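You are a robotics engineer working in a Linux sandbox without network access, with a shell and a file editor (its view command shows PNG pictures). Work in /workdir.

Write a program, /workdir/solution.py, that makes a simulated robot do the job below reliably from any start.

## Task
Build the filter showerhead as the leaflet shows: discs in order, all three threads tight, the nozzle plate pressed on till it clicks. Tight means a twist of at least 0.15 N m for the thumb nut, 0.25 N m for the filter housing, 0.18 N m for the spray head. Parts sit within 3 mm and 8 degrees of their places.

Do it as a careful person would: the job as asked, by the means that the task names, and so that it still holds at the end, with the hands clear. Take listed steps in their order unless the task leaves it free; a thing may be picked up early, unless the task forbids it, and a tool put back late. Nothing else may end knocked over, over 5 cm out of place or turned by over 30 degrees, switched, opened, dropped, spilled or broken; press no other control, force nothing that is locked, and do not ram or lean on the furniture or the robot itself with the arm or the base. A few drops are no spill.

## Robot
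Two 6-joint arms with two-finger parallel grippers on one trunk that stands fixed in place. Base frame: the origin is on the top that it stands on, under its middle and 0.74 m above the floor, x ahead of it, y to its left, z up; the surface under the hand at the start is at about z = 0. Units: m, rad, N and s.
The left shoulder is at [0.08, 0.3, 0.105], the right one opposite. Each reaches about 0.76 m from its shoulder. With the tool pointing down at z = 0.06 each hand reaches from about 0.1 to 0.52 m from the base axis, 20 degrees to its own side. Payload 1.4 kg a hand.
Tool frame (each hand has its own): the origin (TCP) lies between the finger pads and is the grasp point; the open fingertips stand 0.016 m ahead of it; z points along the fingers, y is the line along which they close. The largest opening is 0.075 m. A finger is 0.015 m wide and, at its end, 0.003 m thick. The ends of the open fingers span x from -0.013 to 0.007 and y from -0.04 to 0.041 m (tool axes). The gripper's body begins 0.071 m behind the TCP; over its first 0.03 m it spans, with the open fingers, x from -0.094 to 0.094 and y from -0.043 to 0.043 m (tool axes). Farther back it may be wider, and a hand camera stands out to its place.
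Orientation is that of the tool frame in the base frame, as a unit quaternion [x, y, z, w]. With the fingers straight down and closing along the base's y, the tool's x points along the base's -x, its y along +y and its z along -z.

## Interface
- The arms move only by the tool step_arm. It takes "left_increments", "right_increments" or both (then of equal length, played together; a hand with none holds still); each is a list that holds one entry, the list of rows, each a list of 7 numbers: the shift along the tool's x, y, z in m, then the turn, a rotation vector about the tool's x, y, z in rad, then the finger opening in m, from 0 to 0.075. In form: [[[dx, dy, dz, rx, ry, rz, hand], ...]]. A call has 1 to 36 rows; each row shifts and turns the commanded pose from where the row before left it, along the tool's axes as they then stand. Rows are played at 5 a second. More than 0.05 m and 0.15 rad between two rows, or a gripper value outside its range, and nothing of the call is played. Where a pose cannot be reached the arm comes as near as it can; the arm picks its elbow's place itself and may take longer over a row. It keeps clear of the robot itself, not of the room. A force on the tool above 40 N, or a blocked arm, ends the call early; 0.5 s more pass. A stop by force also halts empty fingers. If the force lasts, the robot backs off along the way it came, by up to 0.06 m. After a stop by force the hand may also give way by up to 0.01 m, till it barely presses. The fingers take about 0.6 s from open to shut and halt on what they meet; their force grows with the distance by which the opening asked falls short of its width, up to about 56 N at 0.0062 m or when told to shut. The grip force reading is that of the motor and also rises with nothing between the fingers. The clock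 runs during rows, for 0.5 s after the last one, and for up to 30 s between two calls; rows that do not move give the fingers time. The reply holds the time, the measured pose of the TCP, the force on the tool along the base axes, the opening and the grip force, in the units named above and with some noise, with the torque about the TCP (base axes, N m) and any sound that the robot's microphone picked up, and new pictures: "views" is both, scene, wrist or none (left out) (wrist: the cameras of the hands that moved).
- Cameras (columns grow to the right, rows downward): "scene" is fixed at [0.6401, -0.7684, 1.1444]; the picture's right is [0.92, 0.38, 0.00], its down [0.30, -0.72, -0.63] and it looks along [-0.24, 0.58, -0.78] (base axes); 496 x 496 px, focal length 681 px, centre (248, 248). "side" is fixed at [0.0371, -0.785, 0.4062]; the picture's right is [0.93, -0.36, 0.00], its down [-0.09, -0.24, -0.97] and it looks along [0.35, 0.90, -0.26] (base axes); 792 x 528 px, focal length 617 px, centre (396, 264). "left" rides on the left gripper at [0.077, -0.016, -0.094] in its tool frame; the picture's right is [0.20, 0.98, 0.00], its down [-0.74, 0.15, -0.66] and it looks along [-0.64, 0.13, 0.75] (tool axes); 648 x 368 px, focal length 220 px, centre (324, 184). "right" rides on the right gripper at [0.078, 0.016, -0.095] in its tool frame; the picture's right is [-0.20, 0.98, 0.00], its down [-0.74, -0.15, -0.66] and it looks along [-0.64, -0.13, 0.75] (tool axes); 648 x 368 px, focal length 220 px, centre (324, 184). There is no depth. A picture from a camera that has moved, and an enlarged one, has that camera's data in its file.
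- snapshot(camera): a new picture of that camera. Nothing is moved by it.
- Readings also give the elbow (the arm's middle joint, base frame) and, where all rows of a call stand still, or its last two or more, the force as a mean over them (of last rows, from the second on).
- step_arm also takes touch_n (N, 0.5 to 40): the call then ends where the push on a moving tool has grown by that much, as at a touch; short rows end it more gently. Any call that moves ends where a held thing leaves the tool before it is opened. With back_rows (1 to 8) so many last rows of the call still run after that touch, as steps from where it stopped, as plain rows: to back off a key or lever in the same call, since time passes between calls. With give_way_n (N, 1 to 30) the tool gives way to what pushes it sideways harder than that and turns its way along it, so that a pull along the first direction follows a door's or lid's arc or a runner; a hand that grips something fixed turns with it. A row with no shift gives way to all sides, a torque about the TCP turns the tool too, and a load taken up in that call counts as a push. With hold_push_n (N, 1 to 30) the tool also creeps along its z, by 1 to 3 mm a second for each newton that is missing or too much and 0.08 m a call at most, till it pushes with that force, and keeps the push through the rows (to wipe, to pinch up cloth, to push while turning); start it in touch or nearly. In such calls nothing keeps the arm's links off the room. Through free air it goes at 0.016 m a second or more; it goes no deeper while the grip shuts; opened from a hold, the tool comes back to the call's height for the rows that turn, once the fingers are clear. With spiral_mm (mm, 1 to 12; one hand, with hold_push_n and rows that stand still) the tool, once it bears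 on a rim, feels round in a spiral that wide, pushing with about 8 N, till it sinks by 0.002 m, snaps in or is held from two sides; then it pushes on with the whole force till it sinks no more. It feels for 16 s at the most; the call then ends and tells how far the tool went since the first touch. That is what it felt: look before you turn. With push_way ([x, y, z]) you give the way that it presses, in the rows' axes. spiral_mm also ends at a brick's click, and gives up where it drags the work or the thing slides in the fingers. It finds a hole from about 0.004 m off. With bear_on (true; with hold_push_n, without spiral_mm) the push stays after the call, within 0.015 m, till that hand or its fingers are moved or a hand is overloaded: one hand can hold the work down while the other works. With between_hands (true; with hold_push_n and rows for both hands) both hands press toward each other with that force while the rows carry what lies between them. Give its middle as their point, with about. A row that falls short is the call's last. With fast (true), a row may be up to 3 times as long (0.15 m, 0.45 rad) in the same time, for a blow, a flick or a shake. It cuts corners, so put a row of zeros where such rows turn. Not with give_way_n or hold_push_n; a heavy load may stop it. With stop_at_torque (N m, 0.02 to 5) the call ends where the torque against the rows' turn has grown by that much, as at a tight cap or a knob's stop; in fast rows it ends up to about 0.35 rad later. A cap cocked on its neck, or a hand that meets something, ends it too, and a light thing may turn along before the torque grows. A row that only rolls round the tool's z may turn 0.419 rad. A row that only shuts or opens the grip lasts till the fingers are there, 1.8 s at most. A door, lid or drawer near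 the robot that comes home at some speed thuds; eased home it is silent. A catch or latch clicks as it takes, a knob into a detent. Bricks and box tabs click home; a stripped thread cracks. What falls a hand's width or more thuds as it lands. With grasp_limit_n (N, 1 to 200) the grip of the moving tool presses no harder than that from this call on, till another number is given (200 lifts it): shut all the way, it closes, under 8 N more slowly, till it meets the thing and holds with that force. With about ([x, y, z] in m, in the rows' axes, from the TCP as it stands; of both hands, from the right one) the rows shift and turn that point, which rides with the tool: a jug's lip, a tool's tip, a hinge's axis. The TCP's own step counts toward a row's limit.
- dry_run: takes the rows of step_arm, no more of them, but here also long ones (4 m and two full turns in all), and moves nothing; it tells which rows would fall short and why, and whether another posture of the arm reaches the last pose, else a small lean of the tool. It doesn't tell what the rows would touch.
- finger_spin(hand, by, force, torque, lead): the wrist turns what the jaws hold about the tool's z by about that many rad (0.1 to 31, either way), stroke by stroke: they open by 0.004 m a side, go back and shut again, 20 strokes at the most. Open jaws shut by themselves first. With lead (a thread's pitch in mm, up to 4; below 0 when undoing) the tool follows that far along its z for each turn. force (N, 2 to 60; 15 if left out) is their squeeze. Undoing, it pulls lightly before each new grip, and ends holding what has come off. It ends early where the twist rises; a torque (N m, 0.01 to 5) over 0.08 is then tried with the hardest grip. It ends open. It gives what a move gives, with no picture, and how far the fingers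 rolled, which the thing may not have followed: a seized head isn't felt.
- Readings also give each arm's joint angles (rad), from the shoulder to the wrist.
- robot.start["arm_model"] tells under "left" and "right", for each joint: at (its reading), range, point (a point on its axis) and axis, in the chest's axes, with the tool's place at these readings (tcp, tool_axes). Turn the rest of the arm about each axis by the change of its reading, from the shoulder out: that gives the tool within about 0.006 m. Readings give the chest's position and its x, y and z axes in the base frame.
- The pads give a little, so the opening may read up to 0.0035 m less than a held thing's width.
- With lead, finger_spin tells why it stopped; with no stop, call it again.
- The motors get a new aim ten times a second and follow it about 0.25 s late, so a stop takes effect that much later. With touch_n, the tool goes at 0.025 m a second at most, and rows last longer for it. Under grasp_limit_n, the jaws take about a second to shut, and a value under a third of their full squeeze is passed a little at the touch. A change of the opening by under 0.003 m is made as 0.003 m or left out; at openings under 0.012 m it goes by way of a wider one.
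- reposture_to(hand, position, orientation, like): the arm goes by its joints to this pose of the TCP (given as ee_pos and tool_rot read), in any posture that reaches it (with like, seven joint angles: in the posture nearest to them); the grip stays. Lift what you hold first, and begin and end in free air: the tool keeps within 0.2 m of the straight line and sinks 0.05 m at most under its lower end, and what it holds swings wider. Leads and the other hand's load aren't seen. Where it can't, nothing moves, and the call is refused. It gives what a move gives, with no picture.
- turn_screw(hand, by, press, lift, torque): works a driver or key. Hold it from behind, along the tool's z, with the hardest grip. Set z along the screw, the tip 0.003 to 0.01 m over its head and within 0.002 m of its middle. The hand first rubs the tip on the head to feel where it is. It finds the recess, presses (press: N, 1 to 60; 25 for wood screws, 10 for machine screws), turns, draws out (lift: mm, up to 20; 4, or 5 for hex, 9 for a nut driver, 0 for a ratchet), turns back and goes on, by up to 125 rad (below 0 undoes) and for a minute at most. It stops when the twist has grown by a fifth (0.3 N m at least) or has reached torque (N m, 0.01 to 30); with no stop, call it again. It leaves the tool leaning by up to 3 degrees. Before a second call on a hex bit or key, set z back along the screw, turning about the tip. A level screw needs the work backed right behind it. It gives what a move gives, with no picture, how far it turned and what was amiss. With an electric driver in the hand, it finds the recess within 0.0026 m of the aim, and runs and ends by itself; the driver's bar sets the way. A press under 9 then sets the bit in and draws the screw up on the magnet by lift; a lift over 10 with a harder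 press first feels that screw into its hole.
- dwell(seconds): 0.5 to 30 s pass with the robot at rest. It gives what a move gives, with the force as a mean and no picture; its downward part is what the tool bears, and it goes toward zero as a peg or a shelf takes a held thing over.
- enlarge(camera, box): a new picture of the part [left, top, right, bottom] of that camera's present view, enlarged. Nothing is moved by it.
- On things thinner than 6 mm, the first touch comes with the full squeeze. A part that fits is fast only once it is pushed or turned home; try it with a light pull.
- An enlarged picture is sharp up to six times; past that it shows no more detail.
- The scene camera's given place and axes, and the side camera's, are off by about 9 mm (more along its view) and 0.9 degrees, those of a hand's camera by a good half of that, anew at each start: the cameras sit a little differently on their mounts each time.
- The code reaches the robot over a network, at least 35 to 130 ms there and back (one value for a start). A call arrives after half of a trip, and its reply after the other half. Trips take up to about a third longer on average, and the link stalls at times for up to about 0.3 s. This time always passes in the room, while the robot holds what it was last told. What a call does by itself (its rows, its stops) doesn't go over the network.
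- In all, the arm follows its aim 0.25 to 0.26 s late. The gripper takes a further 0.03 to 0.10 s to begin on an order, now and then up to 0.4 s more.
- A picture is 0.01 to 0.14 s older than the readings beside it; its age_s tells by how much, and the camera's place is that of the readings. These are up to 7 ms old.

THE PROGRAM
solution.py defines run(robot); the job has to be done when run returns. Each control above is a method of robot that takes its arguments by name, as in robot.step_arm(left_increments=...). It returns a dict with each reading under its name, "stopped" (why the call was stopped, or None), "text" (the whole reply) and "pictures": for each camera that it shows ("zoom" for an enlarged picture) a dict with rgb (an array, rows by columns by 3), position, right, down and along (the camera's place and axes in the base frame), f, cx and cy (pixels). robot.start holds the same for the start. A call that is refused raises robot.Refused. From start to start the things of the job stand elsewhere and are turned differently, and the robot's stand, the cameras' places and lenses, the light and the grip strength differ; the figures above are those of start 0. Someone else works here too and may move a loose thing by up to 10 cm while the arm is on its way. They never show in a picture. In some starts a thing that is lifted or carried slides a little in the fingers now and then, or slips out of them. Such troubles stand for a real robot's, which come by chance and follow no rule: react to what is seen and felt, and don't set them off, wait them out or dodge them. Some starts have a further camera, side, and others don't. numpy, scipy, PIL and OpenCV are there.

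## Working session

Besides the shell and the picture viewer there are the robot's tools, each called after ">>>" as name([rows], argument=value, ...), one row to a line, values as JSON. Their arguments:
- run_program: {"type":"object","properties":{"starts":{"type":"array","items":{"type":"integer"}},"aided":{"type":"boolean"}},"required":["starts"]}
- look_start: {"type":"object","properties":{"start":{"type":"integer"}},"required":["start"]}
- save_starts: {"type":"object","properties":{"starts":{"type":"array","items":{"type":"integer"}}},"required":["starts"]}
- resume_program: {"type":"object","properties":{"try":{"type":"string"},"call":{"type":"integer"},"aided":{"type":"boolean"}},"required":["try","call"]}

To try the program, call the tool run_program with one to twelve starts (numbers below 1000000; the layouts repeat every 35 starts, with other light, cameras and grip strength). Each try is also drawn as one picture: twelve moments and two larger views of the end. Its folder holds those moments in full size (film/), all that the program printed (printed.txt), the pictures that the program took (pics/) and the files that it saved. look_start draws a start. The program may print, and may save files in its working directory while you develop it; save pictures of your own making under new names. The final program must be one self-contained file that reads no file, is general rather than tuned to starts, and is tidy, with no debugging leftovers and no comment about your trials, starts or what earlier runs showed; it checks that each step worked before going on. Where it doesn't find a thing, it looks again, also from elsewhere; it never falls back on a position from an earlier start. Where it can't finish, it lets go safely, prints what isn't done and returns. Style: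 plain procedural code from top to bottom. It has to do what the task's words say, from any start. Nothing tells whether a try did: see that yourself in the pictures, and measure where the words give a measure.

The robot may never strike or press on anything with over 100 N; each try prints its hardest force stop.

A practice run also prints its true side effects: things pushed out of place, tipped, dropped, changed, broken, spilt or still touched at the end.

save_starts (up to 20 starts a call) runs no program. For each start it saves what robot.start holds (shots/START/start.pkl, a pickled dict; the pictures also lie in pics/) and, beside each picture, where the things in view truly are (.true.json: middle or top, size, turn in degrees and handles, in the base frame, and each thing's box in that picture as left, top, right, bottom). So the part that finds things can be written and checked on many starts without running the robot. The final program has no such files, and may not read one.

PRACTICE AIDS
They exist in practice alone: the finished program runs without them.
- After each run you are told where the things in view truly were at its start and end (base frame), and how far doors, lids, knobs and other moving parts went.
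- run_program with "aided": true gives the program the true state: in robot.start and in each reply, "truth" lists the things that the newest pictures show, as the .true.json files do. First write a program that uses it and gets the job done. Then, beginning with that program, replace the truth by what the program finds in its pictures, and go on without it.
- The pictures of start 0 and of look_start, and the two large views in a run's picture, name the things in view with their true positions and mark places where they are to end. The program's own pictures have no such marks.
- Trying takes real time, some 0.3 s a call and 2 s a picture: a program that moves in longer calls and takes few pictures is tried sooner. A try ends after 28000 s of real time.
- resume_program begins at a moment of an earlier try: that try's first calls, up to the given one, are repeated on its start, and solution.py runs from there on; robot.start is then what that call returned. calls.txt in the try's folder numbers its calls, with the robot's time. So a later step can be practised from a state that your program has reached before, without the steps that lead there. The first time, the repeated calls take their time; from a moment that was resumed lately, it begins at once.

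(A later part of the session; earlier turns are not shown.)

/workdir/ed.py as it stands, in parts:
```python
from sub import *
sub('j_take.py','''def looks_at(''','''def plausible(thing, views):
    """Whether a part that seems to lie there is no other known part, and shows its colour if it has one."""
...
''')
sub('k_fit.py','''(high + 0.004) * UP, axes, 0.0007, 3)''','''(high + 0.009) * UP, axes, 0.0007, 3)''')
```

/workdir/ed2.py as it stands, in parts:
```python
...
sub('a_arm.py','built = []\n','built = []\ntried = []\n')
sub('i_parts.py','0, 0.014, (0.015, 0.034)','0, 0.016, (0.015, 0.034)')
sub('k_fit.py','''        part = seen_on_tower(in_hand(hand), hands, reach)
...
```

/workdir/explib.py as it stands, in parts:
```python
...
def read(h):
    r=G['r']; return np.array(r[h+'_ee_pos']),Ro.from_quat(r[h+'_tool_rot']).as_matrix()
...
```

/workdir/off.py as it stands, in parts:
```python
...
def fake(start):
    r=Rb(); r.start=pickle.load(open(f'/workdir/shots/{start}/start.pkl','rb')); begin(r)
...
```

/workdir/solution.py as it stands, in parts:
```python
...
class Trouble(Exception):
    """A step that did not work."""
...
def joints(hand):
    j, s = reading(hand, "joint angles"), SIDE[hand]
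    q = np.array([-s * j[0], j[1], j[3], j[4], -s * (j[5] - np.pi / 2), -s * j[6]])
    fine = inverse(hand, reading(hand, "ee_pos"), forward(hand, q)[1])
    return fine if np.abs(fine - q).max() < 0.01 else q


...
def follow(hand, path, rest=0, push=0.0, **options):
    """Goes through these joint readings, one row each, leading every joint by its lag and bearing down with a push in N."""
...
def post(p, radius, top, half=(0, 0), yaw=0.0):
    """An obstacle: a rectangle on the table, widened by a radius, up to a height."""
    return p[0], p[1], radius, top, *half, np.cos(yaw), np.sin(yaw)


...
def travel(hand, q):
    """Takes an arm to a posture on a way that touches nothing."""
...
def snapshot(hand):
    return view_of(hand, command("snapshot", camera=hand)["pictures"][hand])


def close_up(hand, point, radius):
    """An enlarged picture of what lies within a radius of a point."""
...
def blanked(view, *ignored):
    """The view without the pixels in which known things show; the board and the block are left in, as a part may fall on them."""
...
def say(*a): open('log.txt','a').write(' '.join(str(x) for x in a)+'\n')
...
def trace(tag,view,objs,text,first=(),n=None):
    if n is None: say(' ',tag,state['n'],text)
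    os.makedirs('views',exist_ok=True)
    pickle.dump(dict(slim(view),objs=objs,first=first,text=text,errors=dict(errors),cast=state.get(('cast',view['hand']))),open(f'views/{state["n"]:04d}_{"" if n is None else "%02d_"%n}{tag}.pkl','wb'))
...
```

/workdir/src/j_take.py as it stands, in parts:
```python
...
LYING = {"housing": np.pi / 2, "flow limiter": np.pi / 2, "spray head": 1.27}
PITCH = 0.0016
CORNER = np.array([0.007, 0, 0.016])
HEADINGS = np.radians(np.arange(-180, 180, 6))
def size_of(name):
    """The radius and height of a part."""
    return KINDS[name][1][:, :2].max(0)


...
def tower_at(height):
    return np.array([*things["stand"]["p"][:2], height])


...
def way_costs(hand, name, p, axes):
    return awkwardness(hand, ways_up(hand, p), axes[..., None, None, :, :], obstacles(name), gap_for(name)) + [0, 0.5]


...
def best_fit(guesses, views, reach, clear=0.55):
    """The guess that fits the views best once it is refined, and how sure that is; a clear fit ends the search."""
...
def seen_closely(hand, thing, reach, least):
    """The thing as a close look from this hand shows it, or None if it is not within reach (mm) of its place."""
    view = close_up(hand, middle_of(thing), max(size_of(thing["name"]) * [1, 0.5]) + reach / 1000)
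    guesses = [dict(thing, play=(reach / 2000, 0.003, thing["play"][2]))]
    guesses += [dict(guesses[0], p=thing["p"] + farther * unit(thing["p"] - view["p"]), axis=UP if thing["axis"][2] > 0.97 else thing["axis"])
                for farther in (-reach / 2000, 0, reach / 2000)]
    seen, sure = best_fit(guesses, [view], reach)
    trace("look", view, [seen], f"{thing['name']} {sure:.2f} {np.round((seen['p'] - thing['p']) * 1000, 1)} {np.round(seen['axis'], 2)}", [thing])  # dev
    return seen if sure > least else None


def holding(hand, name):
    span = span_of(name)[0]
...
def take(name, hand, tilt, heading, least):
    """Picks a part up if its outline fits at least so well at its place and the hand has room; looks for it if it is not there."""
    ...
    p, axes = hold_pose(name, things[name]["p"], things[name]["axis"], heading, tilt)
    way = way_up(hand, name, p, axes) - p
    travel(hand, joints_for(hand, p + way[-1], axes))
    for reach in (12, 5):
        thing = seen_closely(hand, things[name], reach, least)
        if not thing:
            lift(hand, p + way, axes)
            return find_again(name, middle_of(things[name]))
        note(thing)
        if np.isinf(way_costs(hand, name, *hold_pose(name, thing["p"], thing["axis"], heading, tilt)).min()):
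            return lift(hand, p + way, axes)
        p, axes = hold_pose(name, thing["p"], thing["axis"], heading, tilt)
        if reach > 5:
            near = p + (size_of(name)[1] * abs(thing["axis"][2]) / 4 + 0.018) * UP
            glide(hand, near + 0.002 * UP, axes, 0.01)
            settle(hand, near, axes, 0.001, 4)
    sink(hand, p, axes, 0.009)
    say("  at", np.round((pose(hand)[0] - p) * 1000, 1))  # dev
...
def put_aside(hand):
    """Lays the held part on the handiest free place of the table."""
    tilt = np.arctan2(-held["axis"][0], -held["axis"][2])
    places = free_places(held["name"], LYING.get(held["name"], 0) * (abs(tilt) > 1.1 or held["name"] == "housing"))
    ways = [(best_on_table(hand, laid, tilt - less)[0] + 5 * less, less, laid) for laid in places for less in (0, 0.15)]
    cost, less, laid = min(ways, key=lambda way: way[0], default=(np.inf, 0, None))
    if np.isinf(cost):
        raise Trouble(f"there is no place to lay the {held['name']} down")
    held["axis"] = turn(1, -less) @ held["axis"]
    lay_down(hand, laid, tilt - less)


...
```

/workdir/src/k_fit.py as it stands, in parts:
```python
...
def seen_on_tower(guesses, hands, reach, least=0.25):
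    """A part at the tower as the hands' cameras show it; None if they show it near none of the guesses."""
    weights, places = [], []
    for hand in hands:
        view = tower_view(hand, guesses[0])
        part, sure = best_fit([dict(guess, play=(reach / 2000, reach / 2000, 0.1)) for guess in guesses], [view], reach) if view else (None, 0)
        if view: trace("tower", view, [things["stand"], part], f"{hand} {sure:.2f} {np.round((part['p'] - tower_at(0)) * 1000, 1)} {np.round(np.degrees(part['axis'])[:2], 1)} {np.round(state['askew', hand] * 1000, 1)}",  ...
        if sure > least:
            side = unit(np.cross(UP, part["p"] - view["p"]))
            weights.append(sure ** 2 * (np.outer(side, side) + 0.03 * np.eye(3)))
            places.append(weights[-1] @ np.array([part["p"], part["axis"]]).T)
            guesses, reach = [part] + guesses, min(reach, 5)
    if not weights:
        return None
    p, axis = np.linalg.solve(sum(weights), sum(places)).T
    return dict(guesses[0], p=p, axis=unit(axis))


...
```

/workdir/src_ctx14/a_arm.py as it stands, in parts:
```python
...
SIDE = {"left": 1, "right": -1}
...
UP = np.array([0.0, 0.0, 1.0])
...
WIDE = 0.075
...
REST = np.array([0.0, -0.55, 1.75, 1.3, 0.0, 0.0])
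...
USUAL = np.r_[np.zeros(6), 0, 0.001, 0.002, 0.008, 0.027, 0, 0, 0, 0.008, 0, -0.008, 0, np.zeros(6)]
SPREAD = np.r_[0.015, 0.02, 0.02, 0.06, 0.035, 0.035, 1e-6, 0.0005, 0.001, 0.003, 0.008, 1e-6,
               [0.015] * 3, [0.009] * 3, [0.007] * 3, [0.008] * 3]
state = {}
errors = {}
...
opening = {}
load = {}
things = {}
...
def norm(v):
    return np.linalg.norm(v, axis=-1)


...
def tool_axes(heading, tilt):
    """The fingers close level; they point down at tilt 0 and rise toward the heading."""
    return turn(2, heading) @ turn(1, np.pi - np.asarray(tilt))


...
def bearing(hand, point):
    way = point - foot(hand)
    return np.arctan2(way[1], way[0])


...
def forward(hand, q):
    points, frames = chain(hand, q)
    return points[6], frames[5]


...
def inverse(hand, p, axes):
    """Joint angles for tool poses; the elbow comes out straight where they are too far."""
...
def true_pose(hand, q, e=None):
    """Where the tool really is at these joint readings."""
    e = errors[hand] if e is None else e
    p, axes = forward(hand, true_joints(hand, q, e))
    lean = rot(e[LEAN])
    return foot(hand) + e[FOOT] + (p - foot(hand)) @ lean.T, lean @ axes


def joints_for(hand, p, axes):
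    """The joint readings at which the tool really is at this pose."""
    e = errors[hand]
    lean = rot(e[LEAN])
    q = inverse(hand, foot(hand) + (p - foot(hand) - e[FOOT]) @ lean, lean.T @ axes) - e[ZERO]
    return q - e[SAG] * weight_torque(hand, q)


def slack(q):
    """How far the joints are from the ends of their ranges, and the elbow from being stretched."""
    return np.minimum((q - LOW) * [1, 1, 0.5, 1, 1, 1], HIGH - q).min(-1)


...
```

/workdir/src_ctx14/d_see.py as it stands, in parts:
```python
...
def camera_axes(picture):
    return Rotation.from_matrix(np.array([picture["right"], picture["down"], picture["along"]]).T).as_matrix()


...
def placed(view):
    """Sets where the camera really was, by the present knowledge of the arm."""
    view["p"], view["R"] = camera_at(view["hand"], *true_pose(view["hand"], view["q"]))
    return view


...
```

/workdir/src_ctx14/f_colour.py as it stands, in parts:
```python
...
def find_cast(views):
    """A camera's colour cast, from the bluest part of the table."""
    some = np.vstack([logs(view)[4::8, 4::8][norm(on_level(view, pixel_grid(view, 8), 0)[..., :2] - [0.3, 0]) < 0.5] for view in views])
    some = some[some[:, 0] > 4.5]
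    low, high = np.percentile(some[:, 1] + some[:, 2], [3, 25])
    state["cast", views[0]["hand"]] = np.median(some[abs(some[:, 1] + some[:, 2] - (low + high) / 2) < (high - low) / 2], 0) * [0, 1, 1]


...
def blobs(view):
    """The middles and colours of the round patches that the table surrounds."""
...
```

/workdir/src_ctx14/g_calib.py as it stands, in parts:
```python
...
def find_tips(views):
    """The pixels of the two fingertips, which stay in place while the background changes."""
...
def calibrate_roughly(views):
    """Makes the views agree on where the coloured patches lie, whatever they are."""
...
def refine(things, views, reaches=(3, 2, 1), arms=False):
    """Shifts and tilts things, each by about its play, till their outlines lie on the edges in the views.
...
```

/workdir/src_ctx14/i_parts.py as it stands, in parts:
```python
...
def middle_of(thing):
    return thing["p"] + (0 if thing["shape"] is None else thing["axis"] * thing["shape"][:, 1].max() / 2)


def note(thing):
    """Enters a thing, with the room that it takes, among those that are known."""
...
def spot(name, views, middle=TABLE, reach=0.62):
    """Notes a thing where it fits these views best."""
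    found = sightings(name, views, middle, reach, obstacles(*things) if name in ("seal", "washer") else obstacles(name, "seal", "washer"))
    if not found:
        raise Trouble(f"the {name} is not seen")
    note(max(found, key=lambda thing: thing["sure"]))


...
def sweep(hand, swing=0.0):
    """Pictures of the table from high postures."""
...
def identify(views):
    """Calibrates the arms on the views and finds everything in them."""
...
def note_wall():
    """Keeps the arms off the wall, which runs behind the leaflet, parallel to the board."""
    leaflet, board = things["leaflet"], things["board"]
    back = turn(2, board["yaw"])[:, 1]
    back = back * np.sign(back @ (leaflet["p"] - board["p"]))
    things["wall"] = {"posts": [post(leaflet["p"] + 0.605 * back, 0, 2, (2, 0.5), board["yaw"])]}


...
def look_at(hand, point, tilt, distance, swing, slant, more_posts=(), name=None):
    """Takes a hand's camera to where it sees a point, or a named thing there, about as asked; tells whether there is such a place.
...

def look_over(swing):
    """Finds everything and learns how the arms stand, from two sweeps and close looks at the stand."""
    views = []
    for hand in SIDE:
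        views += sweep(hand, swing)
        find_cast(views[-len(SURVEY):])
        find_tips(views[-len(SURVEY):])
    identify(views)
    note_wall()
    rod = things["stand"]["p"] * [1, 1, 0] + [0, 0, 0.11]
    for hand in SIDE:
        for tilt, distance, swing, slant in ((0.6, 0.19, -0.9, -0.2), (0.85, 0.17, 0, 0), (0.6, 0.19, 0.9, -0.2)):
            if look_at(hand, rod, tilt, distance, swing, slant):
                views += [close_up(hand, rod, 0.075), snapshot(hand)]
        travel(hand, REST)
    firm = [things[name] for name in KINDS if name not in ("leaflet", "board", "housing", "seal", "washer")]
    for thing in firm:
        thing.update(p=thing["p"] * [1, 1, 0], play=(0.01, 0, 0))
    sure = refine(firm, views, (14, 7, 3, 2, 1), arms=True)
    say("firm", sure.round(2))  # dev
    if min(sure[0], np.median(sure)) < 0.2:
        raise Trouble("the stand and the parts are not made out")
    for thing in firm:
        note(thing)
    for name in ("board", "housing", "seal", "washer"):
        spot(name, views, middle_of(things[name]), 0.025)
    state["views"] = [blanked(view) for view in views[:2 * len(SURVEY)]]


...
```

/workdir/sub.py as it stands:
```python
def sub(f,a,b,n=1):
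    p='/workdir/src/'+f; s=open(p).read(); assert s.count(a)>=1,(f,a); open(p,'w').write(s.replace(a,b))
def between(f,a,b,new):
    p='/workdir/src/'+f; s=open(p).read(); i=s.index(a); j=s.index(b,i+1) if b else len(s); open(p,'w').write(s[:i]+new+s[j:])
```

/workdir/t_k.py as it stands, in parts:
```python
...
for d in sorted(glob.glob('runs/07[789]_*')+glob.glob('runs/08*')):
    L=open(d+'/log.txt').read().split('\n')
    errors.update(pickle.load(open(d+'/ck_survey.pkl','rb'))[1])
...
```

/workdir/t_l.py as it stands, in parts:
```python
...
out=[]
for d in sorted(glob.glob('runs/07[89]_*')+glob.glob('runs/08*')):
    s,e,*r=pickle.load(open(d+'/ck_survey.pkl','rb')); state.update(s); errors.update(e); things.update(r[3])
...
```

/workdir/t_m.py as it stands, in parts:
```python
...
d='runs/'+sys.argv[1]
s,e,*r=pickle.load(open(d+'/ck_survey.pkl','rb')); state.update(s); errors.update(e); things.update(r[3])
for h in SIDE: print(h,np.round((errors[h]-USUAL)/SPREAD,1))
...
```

View /workdir/m.png

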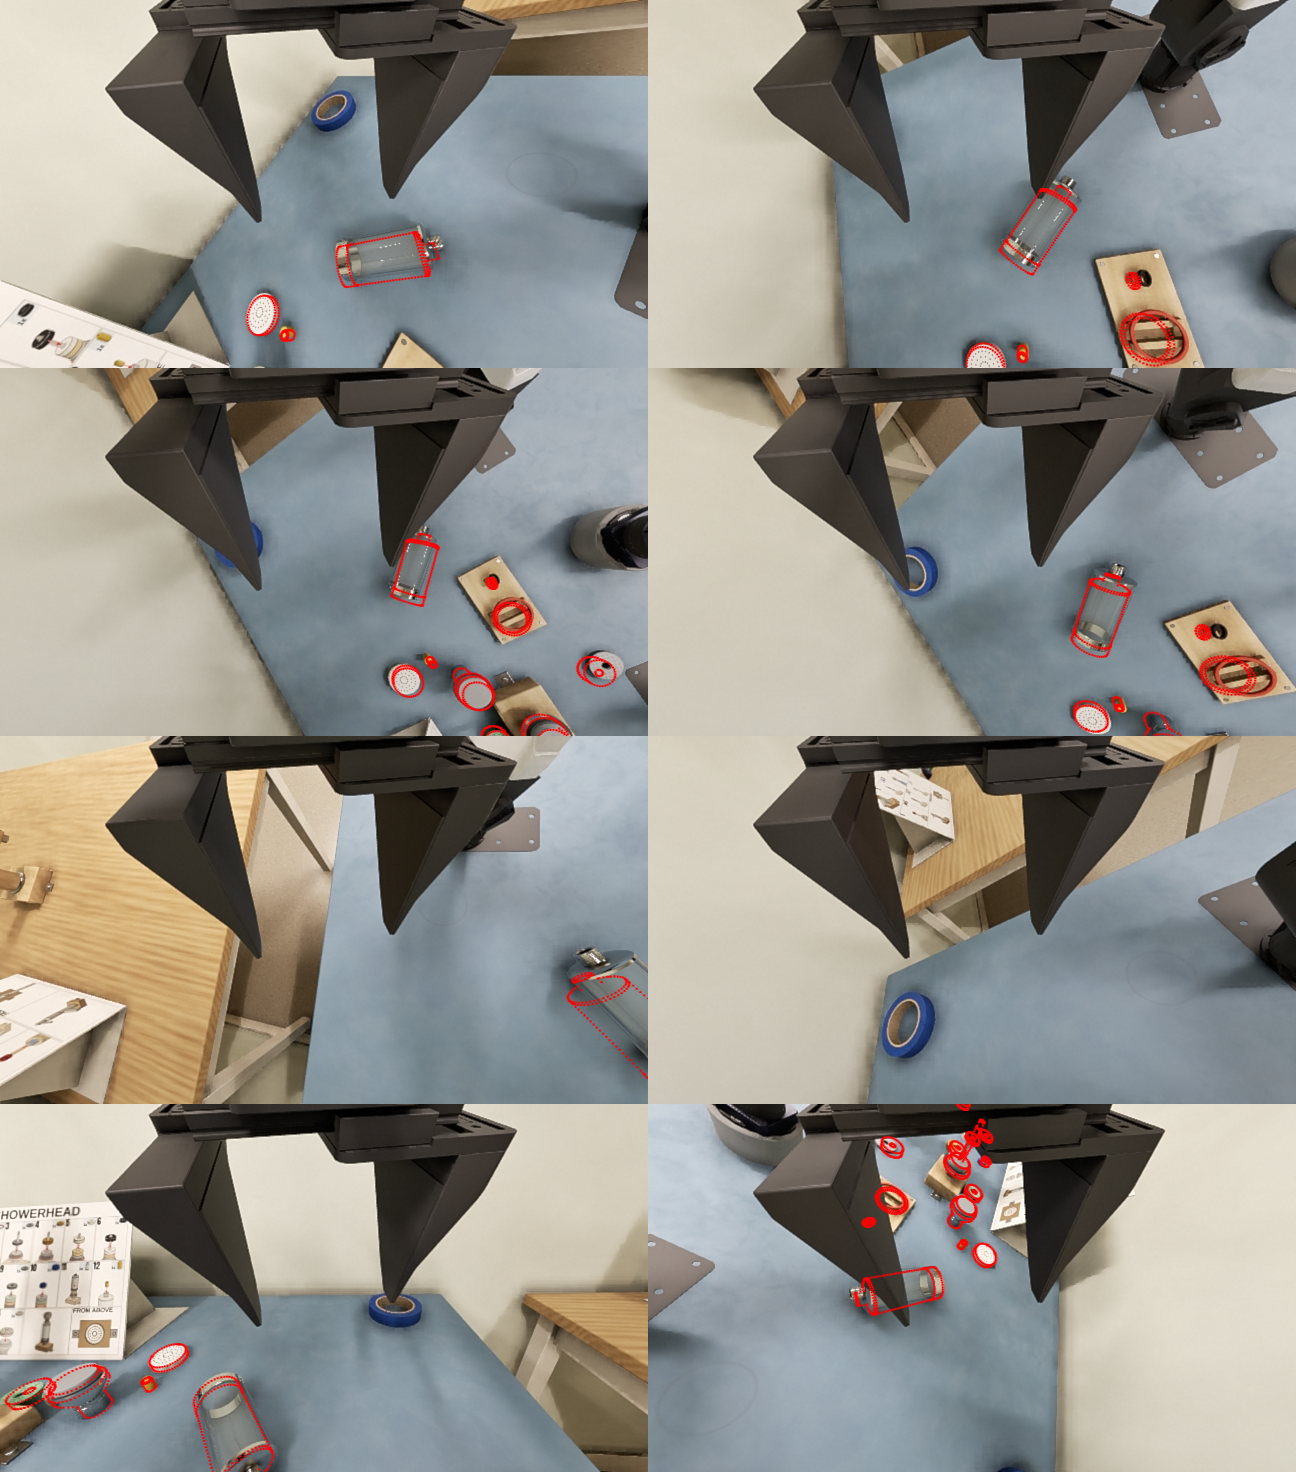

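```bash
cd /workdir && cat > t_n.py <<'E'
from off import *
for d in sorted(glob.glob('runs/07[2789]_*')+glob.glob('runs/08*')):
    s,e,*r=pickle.load(open(d+'/ck_survey.pkl','rb'))
    x=[(e[h]-USUAL)/SPREAD for h in SIDE]
    f=np.array(open(d+'/log.txt').read().split('firm [')[1].split(']')[0].split(),float)
    print(d[5:].replace('start',''),*[f"{abs(v).max():.1f}/{norm(v):.1f}" for v in x],f[0],np.median(f).round(2),end=' | ')
print()
for d in ('runs/082_start1039','runs/077_start59'):
    s,e,*r=pickle.load(open(d+'/ck_survey.pkl','rb')); state.update(s); errors.update(e); things.update(r[3]); opening.update(r[1]); load.update(r[2])
    import off
    def tv(h,q): print(h,q.round(2),slack(q).round(2),forward(h,q)[0].round(3))
    look_at.__globals__['travel']=tv
    rod = things["stand"]["p"] * [1, 1, 0] + [0, 0, 0.11]
    for a in ((0.6, 0.19, -0.9, -0.2), (0.85, 0.17, 0, 0), (0.6, 0.19, 0.9, -0.2)): look_at('right',rod,*a)
E
python t_n.py
```

```text
072_43 1.7/3.5 1.2/3.4 0.58 0.58 | 072_45 2.0/3.6 1.4/3.1 0.5 0.5 | 072_48 1.6/3.1 1.3/3.3 0.49 0.55 | 072_55 1.4/3.2 1.8/3.7 0.45 0.53 | 072_59 1.6/3.0 1.4/2.7 0.51 0.52 | 072_68 1.2/2.5 1.7/2.9 0.52 0.56 | 077_44 1.8/3.3 1.7/4.0 0.55 0.6 | 077_45 1.5/3.3 2.2/3.4 0.53 0.5 | 077_46 1.2/2.3 1.2/3.1 0.56 0.6 | 077_47 1.5/3.3 2.0/4.1 0.54 0.57 | 077_48 1.4/2.9 1.4/3.6 0.56 0.56 | 077_59 1.7/2.9 1.4/3.2 0.48 0.48 | 078_14 1.7/3.5 2.3/4.7 0.61 0.59 | 078_16 1.2/2.3 1.8/3.6 0.51 0.55 | 078_17 1.9/3.5 1.8/3.8 0.56 0.6 | 078_18 1.5/3.0 2.3/4.8 0.51 0.55 | 078_22 2.0/3.3 1.6/3.3 0.61 0.62 | 078_29 2.0/3.6 2.4/4.3 0.53 0.6 | 079_15 1.4/2.5 1.2/2.5 0.58 0.62 | 079_19 1.6/3.2 2.0/3.4 0.57 0.6 | 079_21 1.5/3.4 2.2/4.0 0.59 0.62 | 079_23 1.9/3.9 1.9/4.0 0.54 0.62 | 079_25 1.3/2.8 1.8/3.0 0.61 0.57 | 079_26 2.1/4.6 2.6/4.3 0.63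 0.59 | 080_27 1.6/3.1 2.7/4.8 0.51 0.57 | 080_28 1.8/3.9 2.3/4.6 0.58 0.62 | 080_30 1.3/3.3 2.0/3.8 0.58 0.58 | 080_31 1.5/3.4 1.8/3.7 0.61 0.64 | 080_32 1.4/3.2 1.5/3.5 0.55 0.57 | 080_34 1.6/3.5 1.4/2.9 0.57 0.57 | 081_1029 1.8/4.1 1.7/3.6 0.58 0.58 | 081_1031 0.9/1.9 2.0/3.6 0.63 0.63 | 081_1035 2.1/4.3 1.6/4.2 0.52 0.58 | 081_1037 1.6/3.0 1.9/3.1 0.6 0.61 | 081_1038 1.8/4.1 1.4/2.5 0.51 0.62 | 081_1040 2.0/3.9 2.2/3.9 0.59 0.61 | 082_1018 1.6/3.3 2.5/3.8 0.57 0.56 | 082_1022 1.3/3.2 2.2/4.3 0.53 0.54 | 082_1024 1.8/3.3 1.7/3.1 0.48 0.55 | 082_1026 1.1/2.4 1.7/3.5 0.6 0.62 | 082_1028 1.4/3.0 2.0/3.6 0.55 0.62 | 082_1039 1.9/3.5 4.8/8.0 0.47 0.39 | 
right [1.43 0.44 1.42 0.63 0.65 0.78] 0.5 [0.203 0.179 0.132]
right [ 1.17  0.3   1.79  0.16 -0.08  0.01] 0.69 [0.241 0.165 0.101]
right [ 1.01  0.68  0.81  1.22 -0.53 -0.82] 0.2 [0.277 0.148 0.162]
right [1.43 0.38 1.29 0.9  0.48 0.69] 0.44 [0.179 0.154 0.168]
right [ 1.19  0.28  1.75  0.25 -0.05  0.01] 0.66 [0.235 0.162 0.116]
right [ 1.02  0.72  0.73  1.28 -0.53 -0.82] 0.15 [0.272 0.151 0.167]
```

```bash
cd /workdir && cat off.py | head -60; cat runs/082_start1039/pics/060_zoom.json | head -c 600
```

```text
import pickle,sys,numpy as np,glob
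exec(''.join(open(f).read() for f in sorted(glob.glob('/workdir/src/[a-z]_*.py'))+['/workdir/src/dev.py']))
from tools import montage
class Rb: pass
def fake(start):
    r=Rb(); r.start=pickle.load(open(f'/workdir/shots/{start}/start.pkl','rb')); begin(r)
def fix(v):
    o=v.get('other',REST); v['other']=o if isinstance(o,tuple) else (o,WIDE); return v
def views(run,tag="*"): return [fix(dict(pickle.load(open(f,"rb")),name=f.split("/")[-1][:-4])) for f in sorted(glob.glob(f"/workdir/runs/{run}{chr(42) if len(run)==3 else str()}/views/*_{tag}.pkl"))]
def flip(im): return np.ascontiguousarray(im[::-1,::-1])
def draw(v,X,col=(255,0,0),im=None,k=1):
    if im is None: im=cv2.resize(v['rgb'],None,fx=k,fy=k,interpolation=cv2.INTER_CUBIC)
    for u in (project(v,X)+0.5)*k-0.5:
        if abs(u).max()<5000: cv2.circle(im,tuple(np.round(u*16).astype(int)),8,col,-1,cv2.LINE_AA,4)
    return im
def gridpic(v,o,ax,r,z0,z1,s=0.0001,every=0.005):
    ax=np.array(ax,float); u=unit(np.cross(ax,v['p']-o))
    a,z=np.meshgrid(np.arange(-r,r,s),np.arange(z1,z0,-s)); m=project(v,o+a[...,None]*u+z[...,None]*ax).astype(np.float32)
    im=cv2.remap(v['rgb'],m,None,2)
    for k in range(int(np.ceil(z0/every)),int(z1/every)+1):
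        i=min(im.shape[0]-1,int(round((z1-k*every)/s))); im[i,::5]=(255,0,0); cv2.putText(im,str(round(k*every*1000)),(0,i),0,0.4,(255,255,0))
    for k in range(-int(r/every),int(r/every)+1): im[::5,min(im.shape[1]-1,int(round((r+k*every)/s)))]=(255,0,0)
    return im
def bundle(V,shapefn,d0,p0,ax0=UP,sp=(0.01,0.01,1e-5),sa=1e-5,sd=0.002,reaches=(12,8,5,3,2,1.5,1.5),group=None,sv=(0.001,0.003)):
    """dims d (mm), pose, per-view perturbation"""
    d0=np.array(d0,float); n=len(d0); group=group or list(range(len(V))); G=max(group)+1
    sig=np.r_[np.ones(n)*sd*1000,sp,[sa]*3,np.tile([sv[0]]*3+[sv[1]]*3,G)]; x=np.zeros(len(sig))
    def un(x):
        y=x*sig; W=[dict(v,p=v['p']+y[n+6+6*g:n+9+6*g],R=rot(y[n+9+6*g:n+12+6*g])@v['R']) for v,g in zip(V,group)]
        return d0+y[:n],np.array(p0)+y[n:n+3],rot(y[n+3:n+6]),W
    def sh(d): return np.array(shapefn(*d),float)*[0.001,0.001,1]
    for v in V: soft(v)
    for w in reaches:
        d,p,A,W=un(x); S=sh(d); M=[]
        for v in W:
            ax=A@ax0; P,nr=contour(v,S,p,ax); E,wt=edges(v,project(v,p+P),nr,w)
            z=P@ax; rad_=P-z[:,None]*ax; r=norm(rad_); rz=np.c_[r,z]
            a,b=S[:-1,:2],S[1:,:2]; t=np.clip(((rz[:,None]-a)*(b-a)).sum(-1)/(((b-a)**2).sum(-1)+1e-14),0,1); k=norm(a+t[...,None]*(b-a)-rz[:,None]).argmin(1)
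            M.append((unit(rad_)@A,k,t[np.arange(len(k)),k],nr,E,wt))
        def f(x):
            d,p,A,W=un(x); S=sh(d); out=[]
            for v,(u,k,t,nr,E,wt) in zip(W,M):
                rz=S[k,:2]+t[:,None]*(S[k+1,:2]-S[k,:2]); X=p+(u*rz[:,:1]+rz[:,1:]*ax0)@A.T
                out.append(((project(v,X)-E)*nr).sum(1)*wt)
            return np.r_[np.concatenate(out),0.3*np.repeat(x,10)]
        r=least_squares(f,x,loss='cauchy',f_scale=max(0.6,w/4),max_nfev=15); x=r.x
    d,p,A,W=un(x); print('dims',np.round(d,2),'p',np.round(p*1000,1),'ax',np.round(A@ax0,3),'res',np.median(abs(r.fun)).round(2))
    return d,p,A@ax0,W,[flip(draw(v,p+contour(v,sh(d),p,A@ax0)[0])) for v in W]
def top(v,c,z,r=0.07,s=0.0004):
    x,y=np.meshgrid(np.arange(-r,r,s),np.arange(r,-r,-s)); m=project(v,np.stack([x+c[0],y+c[1],0*x+z],-1)).astype(np.float32); im=cv2.remap(v['rgb'],m,None,2)
    k=int(0.01/s+.5); im[::k,::3]=255; im[::3,::k]=255
    return im
STARTS=[0,3,6,8,12,13,16,20,24,29,30,33]
WORLD=pickle.load(open('/workdir/W.pkl','rb'))
def survey_views(s,tag='wide'):
    fake(s); V=views(f'020_start{s}',tag)
    for v in V: v.setdefault('other',REST); placed(v)
    if tag=='wide':
        for h in SIDE: find_cast([v for v in V if v['hand']==h])
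    return V
{"position": [0.0459, 0.1579, 0.1706], "right": [-0.286, 0.9451, 0.1583], "down": [0.1809, -0.1088, 0.9774], "along": [0.941, 0.3082, -0.1399], "f": 543.7, "cx": 321.5, "cy": 290.4, "age_s": 0.041}
```

```bash
cd /workdir && cat >> off.py <<'E'
import json
def picviews(d,count=28,skip=0):
    """the first hand pictures of a run, as views"""
    fake(0); things.clear(); V=[]
    files=[f for f in sorted(glob.glob(f'/workdir/runs/{d}/pics/*.json'),key=lambda f:int(os.path.basename(f).split('_')[0])) if not os.path.basename(f).startswith('000')][skip:skip+count+1]
    for f,nx in zip(files[:count],files[1:]+files[-1:]):
        j=json.load(open(f)); h=(nx if 'zoom' in f else f).split('_')[-1][:-5]
        if h not in SIDE: break
        off_,mounted=state['mount'][h]; A=camera_axes(j)@mounted.T; p=np.array(j['position'])-A@off_
        V.append(placed(dict(hand=h,q=inverse(h,p,A),gap=WIDE,other=(REST,WIDE),rgb=cv2.imread(f[:-4]+'png')[...,::-1].copy(),f=j['f'],c=np.array([j['cx'],j['cy']])-0.5)))
    for h in SIDE:
        W=[v for v in V[:16] if v['hand']==h]; find_cast(W); find_tips(W)
    return V
def miss_at(ref,h,p,tilt=0.6):
    """how far the present calibration puts the tool from where the reference does, in mm"""
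    q=joints_for(h,p,tool_axes(bearing(h,p),tilt)); return np.round((true_pose(h,q,ref[h])[0]-p)*1000)
E
cat > t_o.py <<'E'
from off import *
for d in sys.argv[1:]:
    V=picviews(d,16); s,ref,*r=pickle.load(open(f'runs/{d}/ck_survey.pkl','rb')); T=r[3]['stand']['p']+0.1*UP
    def rep(tag): print(' ',tag,*[f"{h[0]} {norm((errors[h]-USUAL)/SPREAD):.1f} {miss_at(ref,h,T)}" for h in SIDE],end='')
    print(d,[len(blobs(v)) for v in V])
    rep('prior'); calibrate_roughly(V); rep('rough'); errors.update(left=USUAL.copy(),right=USUAL.copy()); identify(V); rep('ident'); print(np.round(things['stand']['p']*1000))
E
python t_o.py 082_start1039 077_start59 072_start59 082_start1018
```

```text
082_start1039 [4, 3, 5, 5, 4, 4, 3, 4, 1, 0, 3, 2, 0, 0, 3, 3]
  prior l 0.0 [-1.  5. -5.] r 0.0 [-5.  1.  4.]  rough l 2.4 [-0. -1. -8.] r 2.4 [-4. 11. -9.]  ident l 3.1 [-2. -2. -6.] r 1.9 [-11.  19.  -1.][260. 207.   2.]
077_start59 [6, 4, 5, 3, 6, 4, 3, 2, 0, 0, 4, 1, 0, 0, 2, 2]
  prior l 0.0 [ 4.  3. -6.] r 0.0 [ 5.  7. -5.]  rough l 2.0 [ -0.  -0. -10.] r 1.6 [ 3. 10. -9.]  ident l 3.0 [ 0. -1. -6.] r 1.4 [-3.  9. -8.][263. 203.   3.]
072_start59 [6, 4, 4, 3, 6, 3, 3, 2, 0, 0, 4, 1, 1, 0, 2, 2]
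  prior l 0.0 [ 3.  1. -6.] r 0.0 [ 3.  6. -6.]  rough l 1.8 [ -1.  -1. -11.] r 1.7 [  1.  10. -11.]  ident l 2.6 [ 0. -2. -6.] r 1.5 [-4. 10. -7.][262. 202.   1.]
082_start1018 [5, 7, 8, 10, 2, 4, 7, 7, 3, 3, 3, 2, 1, 0, 5, 1]
  prior l 0.0 [ -2.  10. -14.] r 0.0 [-3. -5. -8.]  rough l 3.2 [ 6. -2. -9.] r 2.1 [ 3.  9. -4.]  ident l 4.1 [ 5. -3. -9.] r 1.9 [  0.   9. -11.][425. 136.   3.]
```

```bash
cd /workdir && cat > t_p.py <<'E'
from off import *
for d,skip,n in [('082_start1039',24,24)]+[(d[5:],0,28) for d in sorted(glob.glob('runs/07[27]_*59')+glob.glob('runs/08[12]*'))[:-1]]:
    V=picviews(d,n,skip); s,ref,*r=pickle.load(open(f'runs/{d}/ck_survey.pkl','rb')); errors.update(ref); things.update(r[3]); [placed(v) for v in V]
    out=[]
    for h in SIDE:
        Z=[v for v in V if v['hand']==h and v['f']>300]
        out.append((len(Z),refine([dict(things['stand'],play=(0,0,0))],Z,(1,)).round(2)))
    print(d,out)
E
python t_p.py
```

```text
082_start1039 [(3, array([0.62])), (3, array([0.22]))]
072_start59 [(3, array([0.47])), (3, array([0.29]))]
077_start59 [(3, array([0.41])), (3, array([0.27]))]
081_start1029 [(3, array([0.29])), (3, array([0.42]))]
081_start1031 [(3, array([0.66])), (3, array([0.4]))]
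081_start1035 [(3, array([0.39])), (3, array([0.42]))]
081_start1037 [(3, array([0.58])), (3, array([0.44]))]
081_start1038 [(3, array([0.37])), (3, array([0.42]))]
081_start1040 [(3, array([0.59])), (3, array([0.27]))]
082_start1018 [(3, array([0.54])), (3, array([0.43]))]
082_start1022 [(3, array([0.49])), (3, array([0.39]))]
082_start1024 [(3, array([0.52])), (3, array([0.39]))]
082_start1026 [(3, array([0.54])), (3, array([0.36]))]
082_start1028 [(3, array([0.47])), (3, array([0.43]))]
```

```bash
cd /workdir && sed -i "s/out.append((len(Z).*/out.append(np.round([refine([dict(things['stand'],play=(0.003,0.003,0.01))],[z],(3,1.5,0.7))[0] for z in Z],2))/" t_p.py && python t_p.py
```

```text
082_start1039 [array([0.78, 0.81, 0.79]), array([0.24, 0.26, 0.39])]
072_start59 [array([0.67, 0.78, 0.7 ]), array([0.66, 0.71, 0.68])]
077_start59 [array([0.67, 0.77, 0.7 ]), array([0.65, 0.67, 0.69])]
081_start1029 [array([0.72, 0.72, 0.74]), array([0.81, 0.78, 0.79])]
081_start1031 [array([0.75, 0.81, 0.79]), array([0.8 , 0.76, 0.78])]
081_start1035 [array([0.68, 0.75, 0.67]), array([0.78, 0.83, 0.77])]
081_start1037 [array([0.78, 0.81, 0.75]), array([0.68, 0.79, 0.74])]
081_start1038 [array([0.68, 0.72, 0.75]), array([0.76, 0.8 , 0.75])]
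081_start1040 [array([0.77, 0.82, 0.75]), array([0.77, 0.79, 0.79])]
082_start1018 [array([0.7 , 0.77, 0.71]), array([0.81, 0.79, 0.82])]
082_start1022 [array([0.73, 0.75, 0.68]), array([0.75, 0.79, 0.74])]
082_start1024 [array([0.66, 0.72, 0.62]), array([0.76, 0.82, 0.77])]
082_start1026 [array([0.8 , 0.83, 0.79]), array([0.66, 0.74, 0.69])]
082_start1028 [array([0.82, 0.81, 0.76]), array([0.77, 0.8 , 0.77])]
```

```bash
cd /workdir && python - <<'E'
from sub import *
between('i_parts.py','def look_over(swing):',None,'''def looks_at_stand(height, looks, radius):
    """Pictures of the stand at a height, from each hand and from each of these looks that it can take."""
    views = []
    for hand in SIDE:
        for look in looks:
            if look_at(hand, tower_at(height), *look, [post(tower_at(0), 0.03, 0.18)]):
                views += [snapshot(hand)] + ([close_up(hand, tower_at(height), radius)] if radius else [])
        travel(hand, REST)
    return views


def measure(views):
    """Fits the stand and the parts that stand flat on the table to the views, and the arms' errors along with them."""
    firm = [dict(things[name], p=things[name]["p"] * [1, 1, 0], play=(0.01, 0, 0))
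            for name in KINDS if name not in ("leaflet", "board", "housing", "seal", "washer")]
    sure = refine(firm, views, (14, 7, 3, 2, 1), arms=True)  # dev
    say("firm", sure.round(2), [norm((errors[hand] - USUAL) / SPREAD).round(1) for hand in SIDE])  # dev
    for thing in firm:
        note(thing)


def look_over(swing):
    """Finds everything and learns how the arms stand, from two sweeps and ever closer looks at the stand."""
    sweeps = [sweep(hand, swing) for hand in SIDE]
    for views in sweeps:
        find_cast(views)
        find_tips(views)
    wide = sweeps[0] + sweeps[1]
    identify(wide)
    note_wall()
    views = wide + looks_at_stand(0.04, ((0.2, 0.32, -0.6, -0.25), (0.2, 0.32, 0.6, -0.25)), 0)
    measure(views)
    near = looks_at_stand(0.11, ((0.6, 0.19, -0.9, -0.2), (0.85, 0.19, 0, 0), (0.6, 0.19, 0.9, -0.2)), 0.075)
    measure(views + near)
    for hand in SIDE:
        fits = [best_fit([dict(things["stand"], play=(0.003, 0.003, 0.01))], [view], 3)[1] for view in near[1::2] if view["hand"] == hand]
        say("stand", hand, np.round(fits, 2))  # dev
        if not fits or np.median(fits) < 0.48:
            raise Trouble(f"the {hand} hand's pictures do not agree on the stand")
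    for name in ("board", "housing", "seal", "washer"):
        spot(name, views + near[::2], middle_of(things[name]), 0.025)
    state["views"] = [blanked(view) for view in wide]


def survey():
    """Looks over the table, from other postures again if need be."""
    for hand in SIDE:
        follow(hand, np.linspace(joints(hand), REST, 9)[1:])
    for swing in (0, -0.1):
        try:
            return look_over(swing)
        except Trouble as trouble:
            print(f"Looking again: {trouble}.")
            for hand in SIDE:
                travel(hand, REST)
            things.clear()
            errors.update(left=USUAL.copy(), right=USUAL.copy())
    return look_over(-0.2)
''')
sub('i_parts.py','''    sure = refine(firm, views, (14, 7, 3, 2, 1), arms=True)  # dev
    say("firm", sure.round(2), [''','''    refine(firm, views, (14, 7, 3, 2, 1), arms=True)
    say("firm", [''')
sub('j_take.py','''PITCH = 0.0016
''','''# The part that a part may be mistaken for from afar, as the two differ mainly in height.
TWINS = {"first mesh": "calcium disc", "calcium disc": "second mesh"}
PITCH = 0.0016
''')
sub('j_take.py','''    """The thing as a close look from this hand shows it, or None if it is not within reach (mm) of its place."""
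    view = close_up(hand, middle_of(thing), max(size_of(thing["name"]) * [1, 0.5]) + reach / 1000)
''','''    """The thing, or its twin, as a close look from this hand shows it; None if it is not within reach (mm) of its place."""
    size, twin = size_of(thing["name"]), TWINS.get(thing["name"])
    view = close_up(hand, middle_of(thing), max(size * [1, 0.5]) + reach / 1000)
''')
sub('j_take.py','''    seen, sure = best_fit(guesses, [view], reach)
    trace("look", view, [seen], f"{thing['name']}''','''    seen, sure = best_fit(guesses, [view], reach)
    if twin:
        other = dict(seen, name=twin, shape=KINDS[twin][1], p=seen["p"] + (size - size_of(twin))[1] * seen["axis"])
        other, fits = best_fit([other], [view], 3)
        seen, sure = (other, fits) if fits > sure + 0.1 else (seen, sure)
    trace("look", view, [seen], f"{seen['name']}''')
sub('j_take.py','''        note(thing)
        if np.isinf(way_costs(''','''        if thing["name"] != name:
            note(dict(things[thing["name"]], name=name, shape=KINDS[name][1]))
        note(thing)
        if thing["name"] != name or np.isinf(way_costs(''')
sub('j_take.py','for laid in places for less in (0, 0.15)]','for laid in places for less in np.arange(0, 0.9, 0.15)]')
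sub('k_fit.py','''            guesses, reach = [part] + guesses, min(reach, 5)
''','''            guesses, reach, least = [part] + guesses, min(reach, 5), max(least, 0.5 * sure)
''')
E
sh mk.sh && python -c "import ast;ast.parse(open('solution.py').read())"; grep -n "firm" summ.py; python - <<'E'
import glob,re
r=[]
for d in sorted(glob.glob('/workdir/runs/08*')):
    L=open(d+'/log.txt').read().split('\n'); 
    for i,(a,b) in enumerate(zip(L,L[1:])):
        if a.startswith('  tower') and b.startswith('  tower') and int(b.split()[1])==int(a.split()[1])+1:
            x,y=float(a.split()[3]),float(b.split()[3])
            part=next((l for l in L[i:] if l.startswith('==')),'')[14:20]
            if y<0.55*x and y>0.25: r.append(f"{d[-4:]} {part} {x} {y}")
print(r)
E
```

```text
['1029 flow l 0.66 0.36', '1035 flow l 0.67 0.32', '1038 flow l 0.56 0.3', '1039 stoppe 0.75 0.3', '1039 stoppe 0.67 0.31']
```

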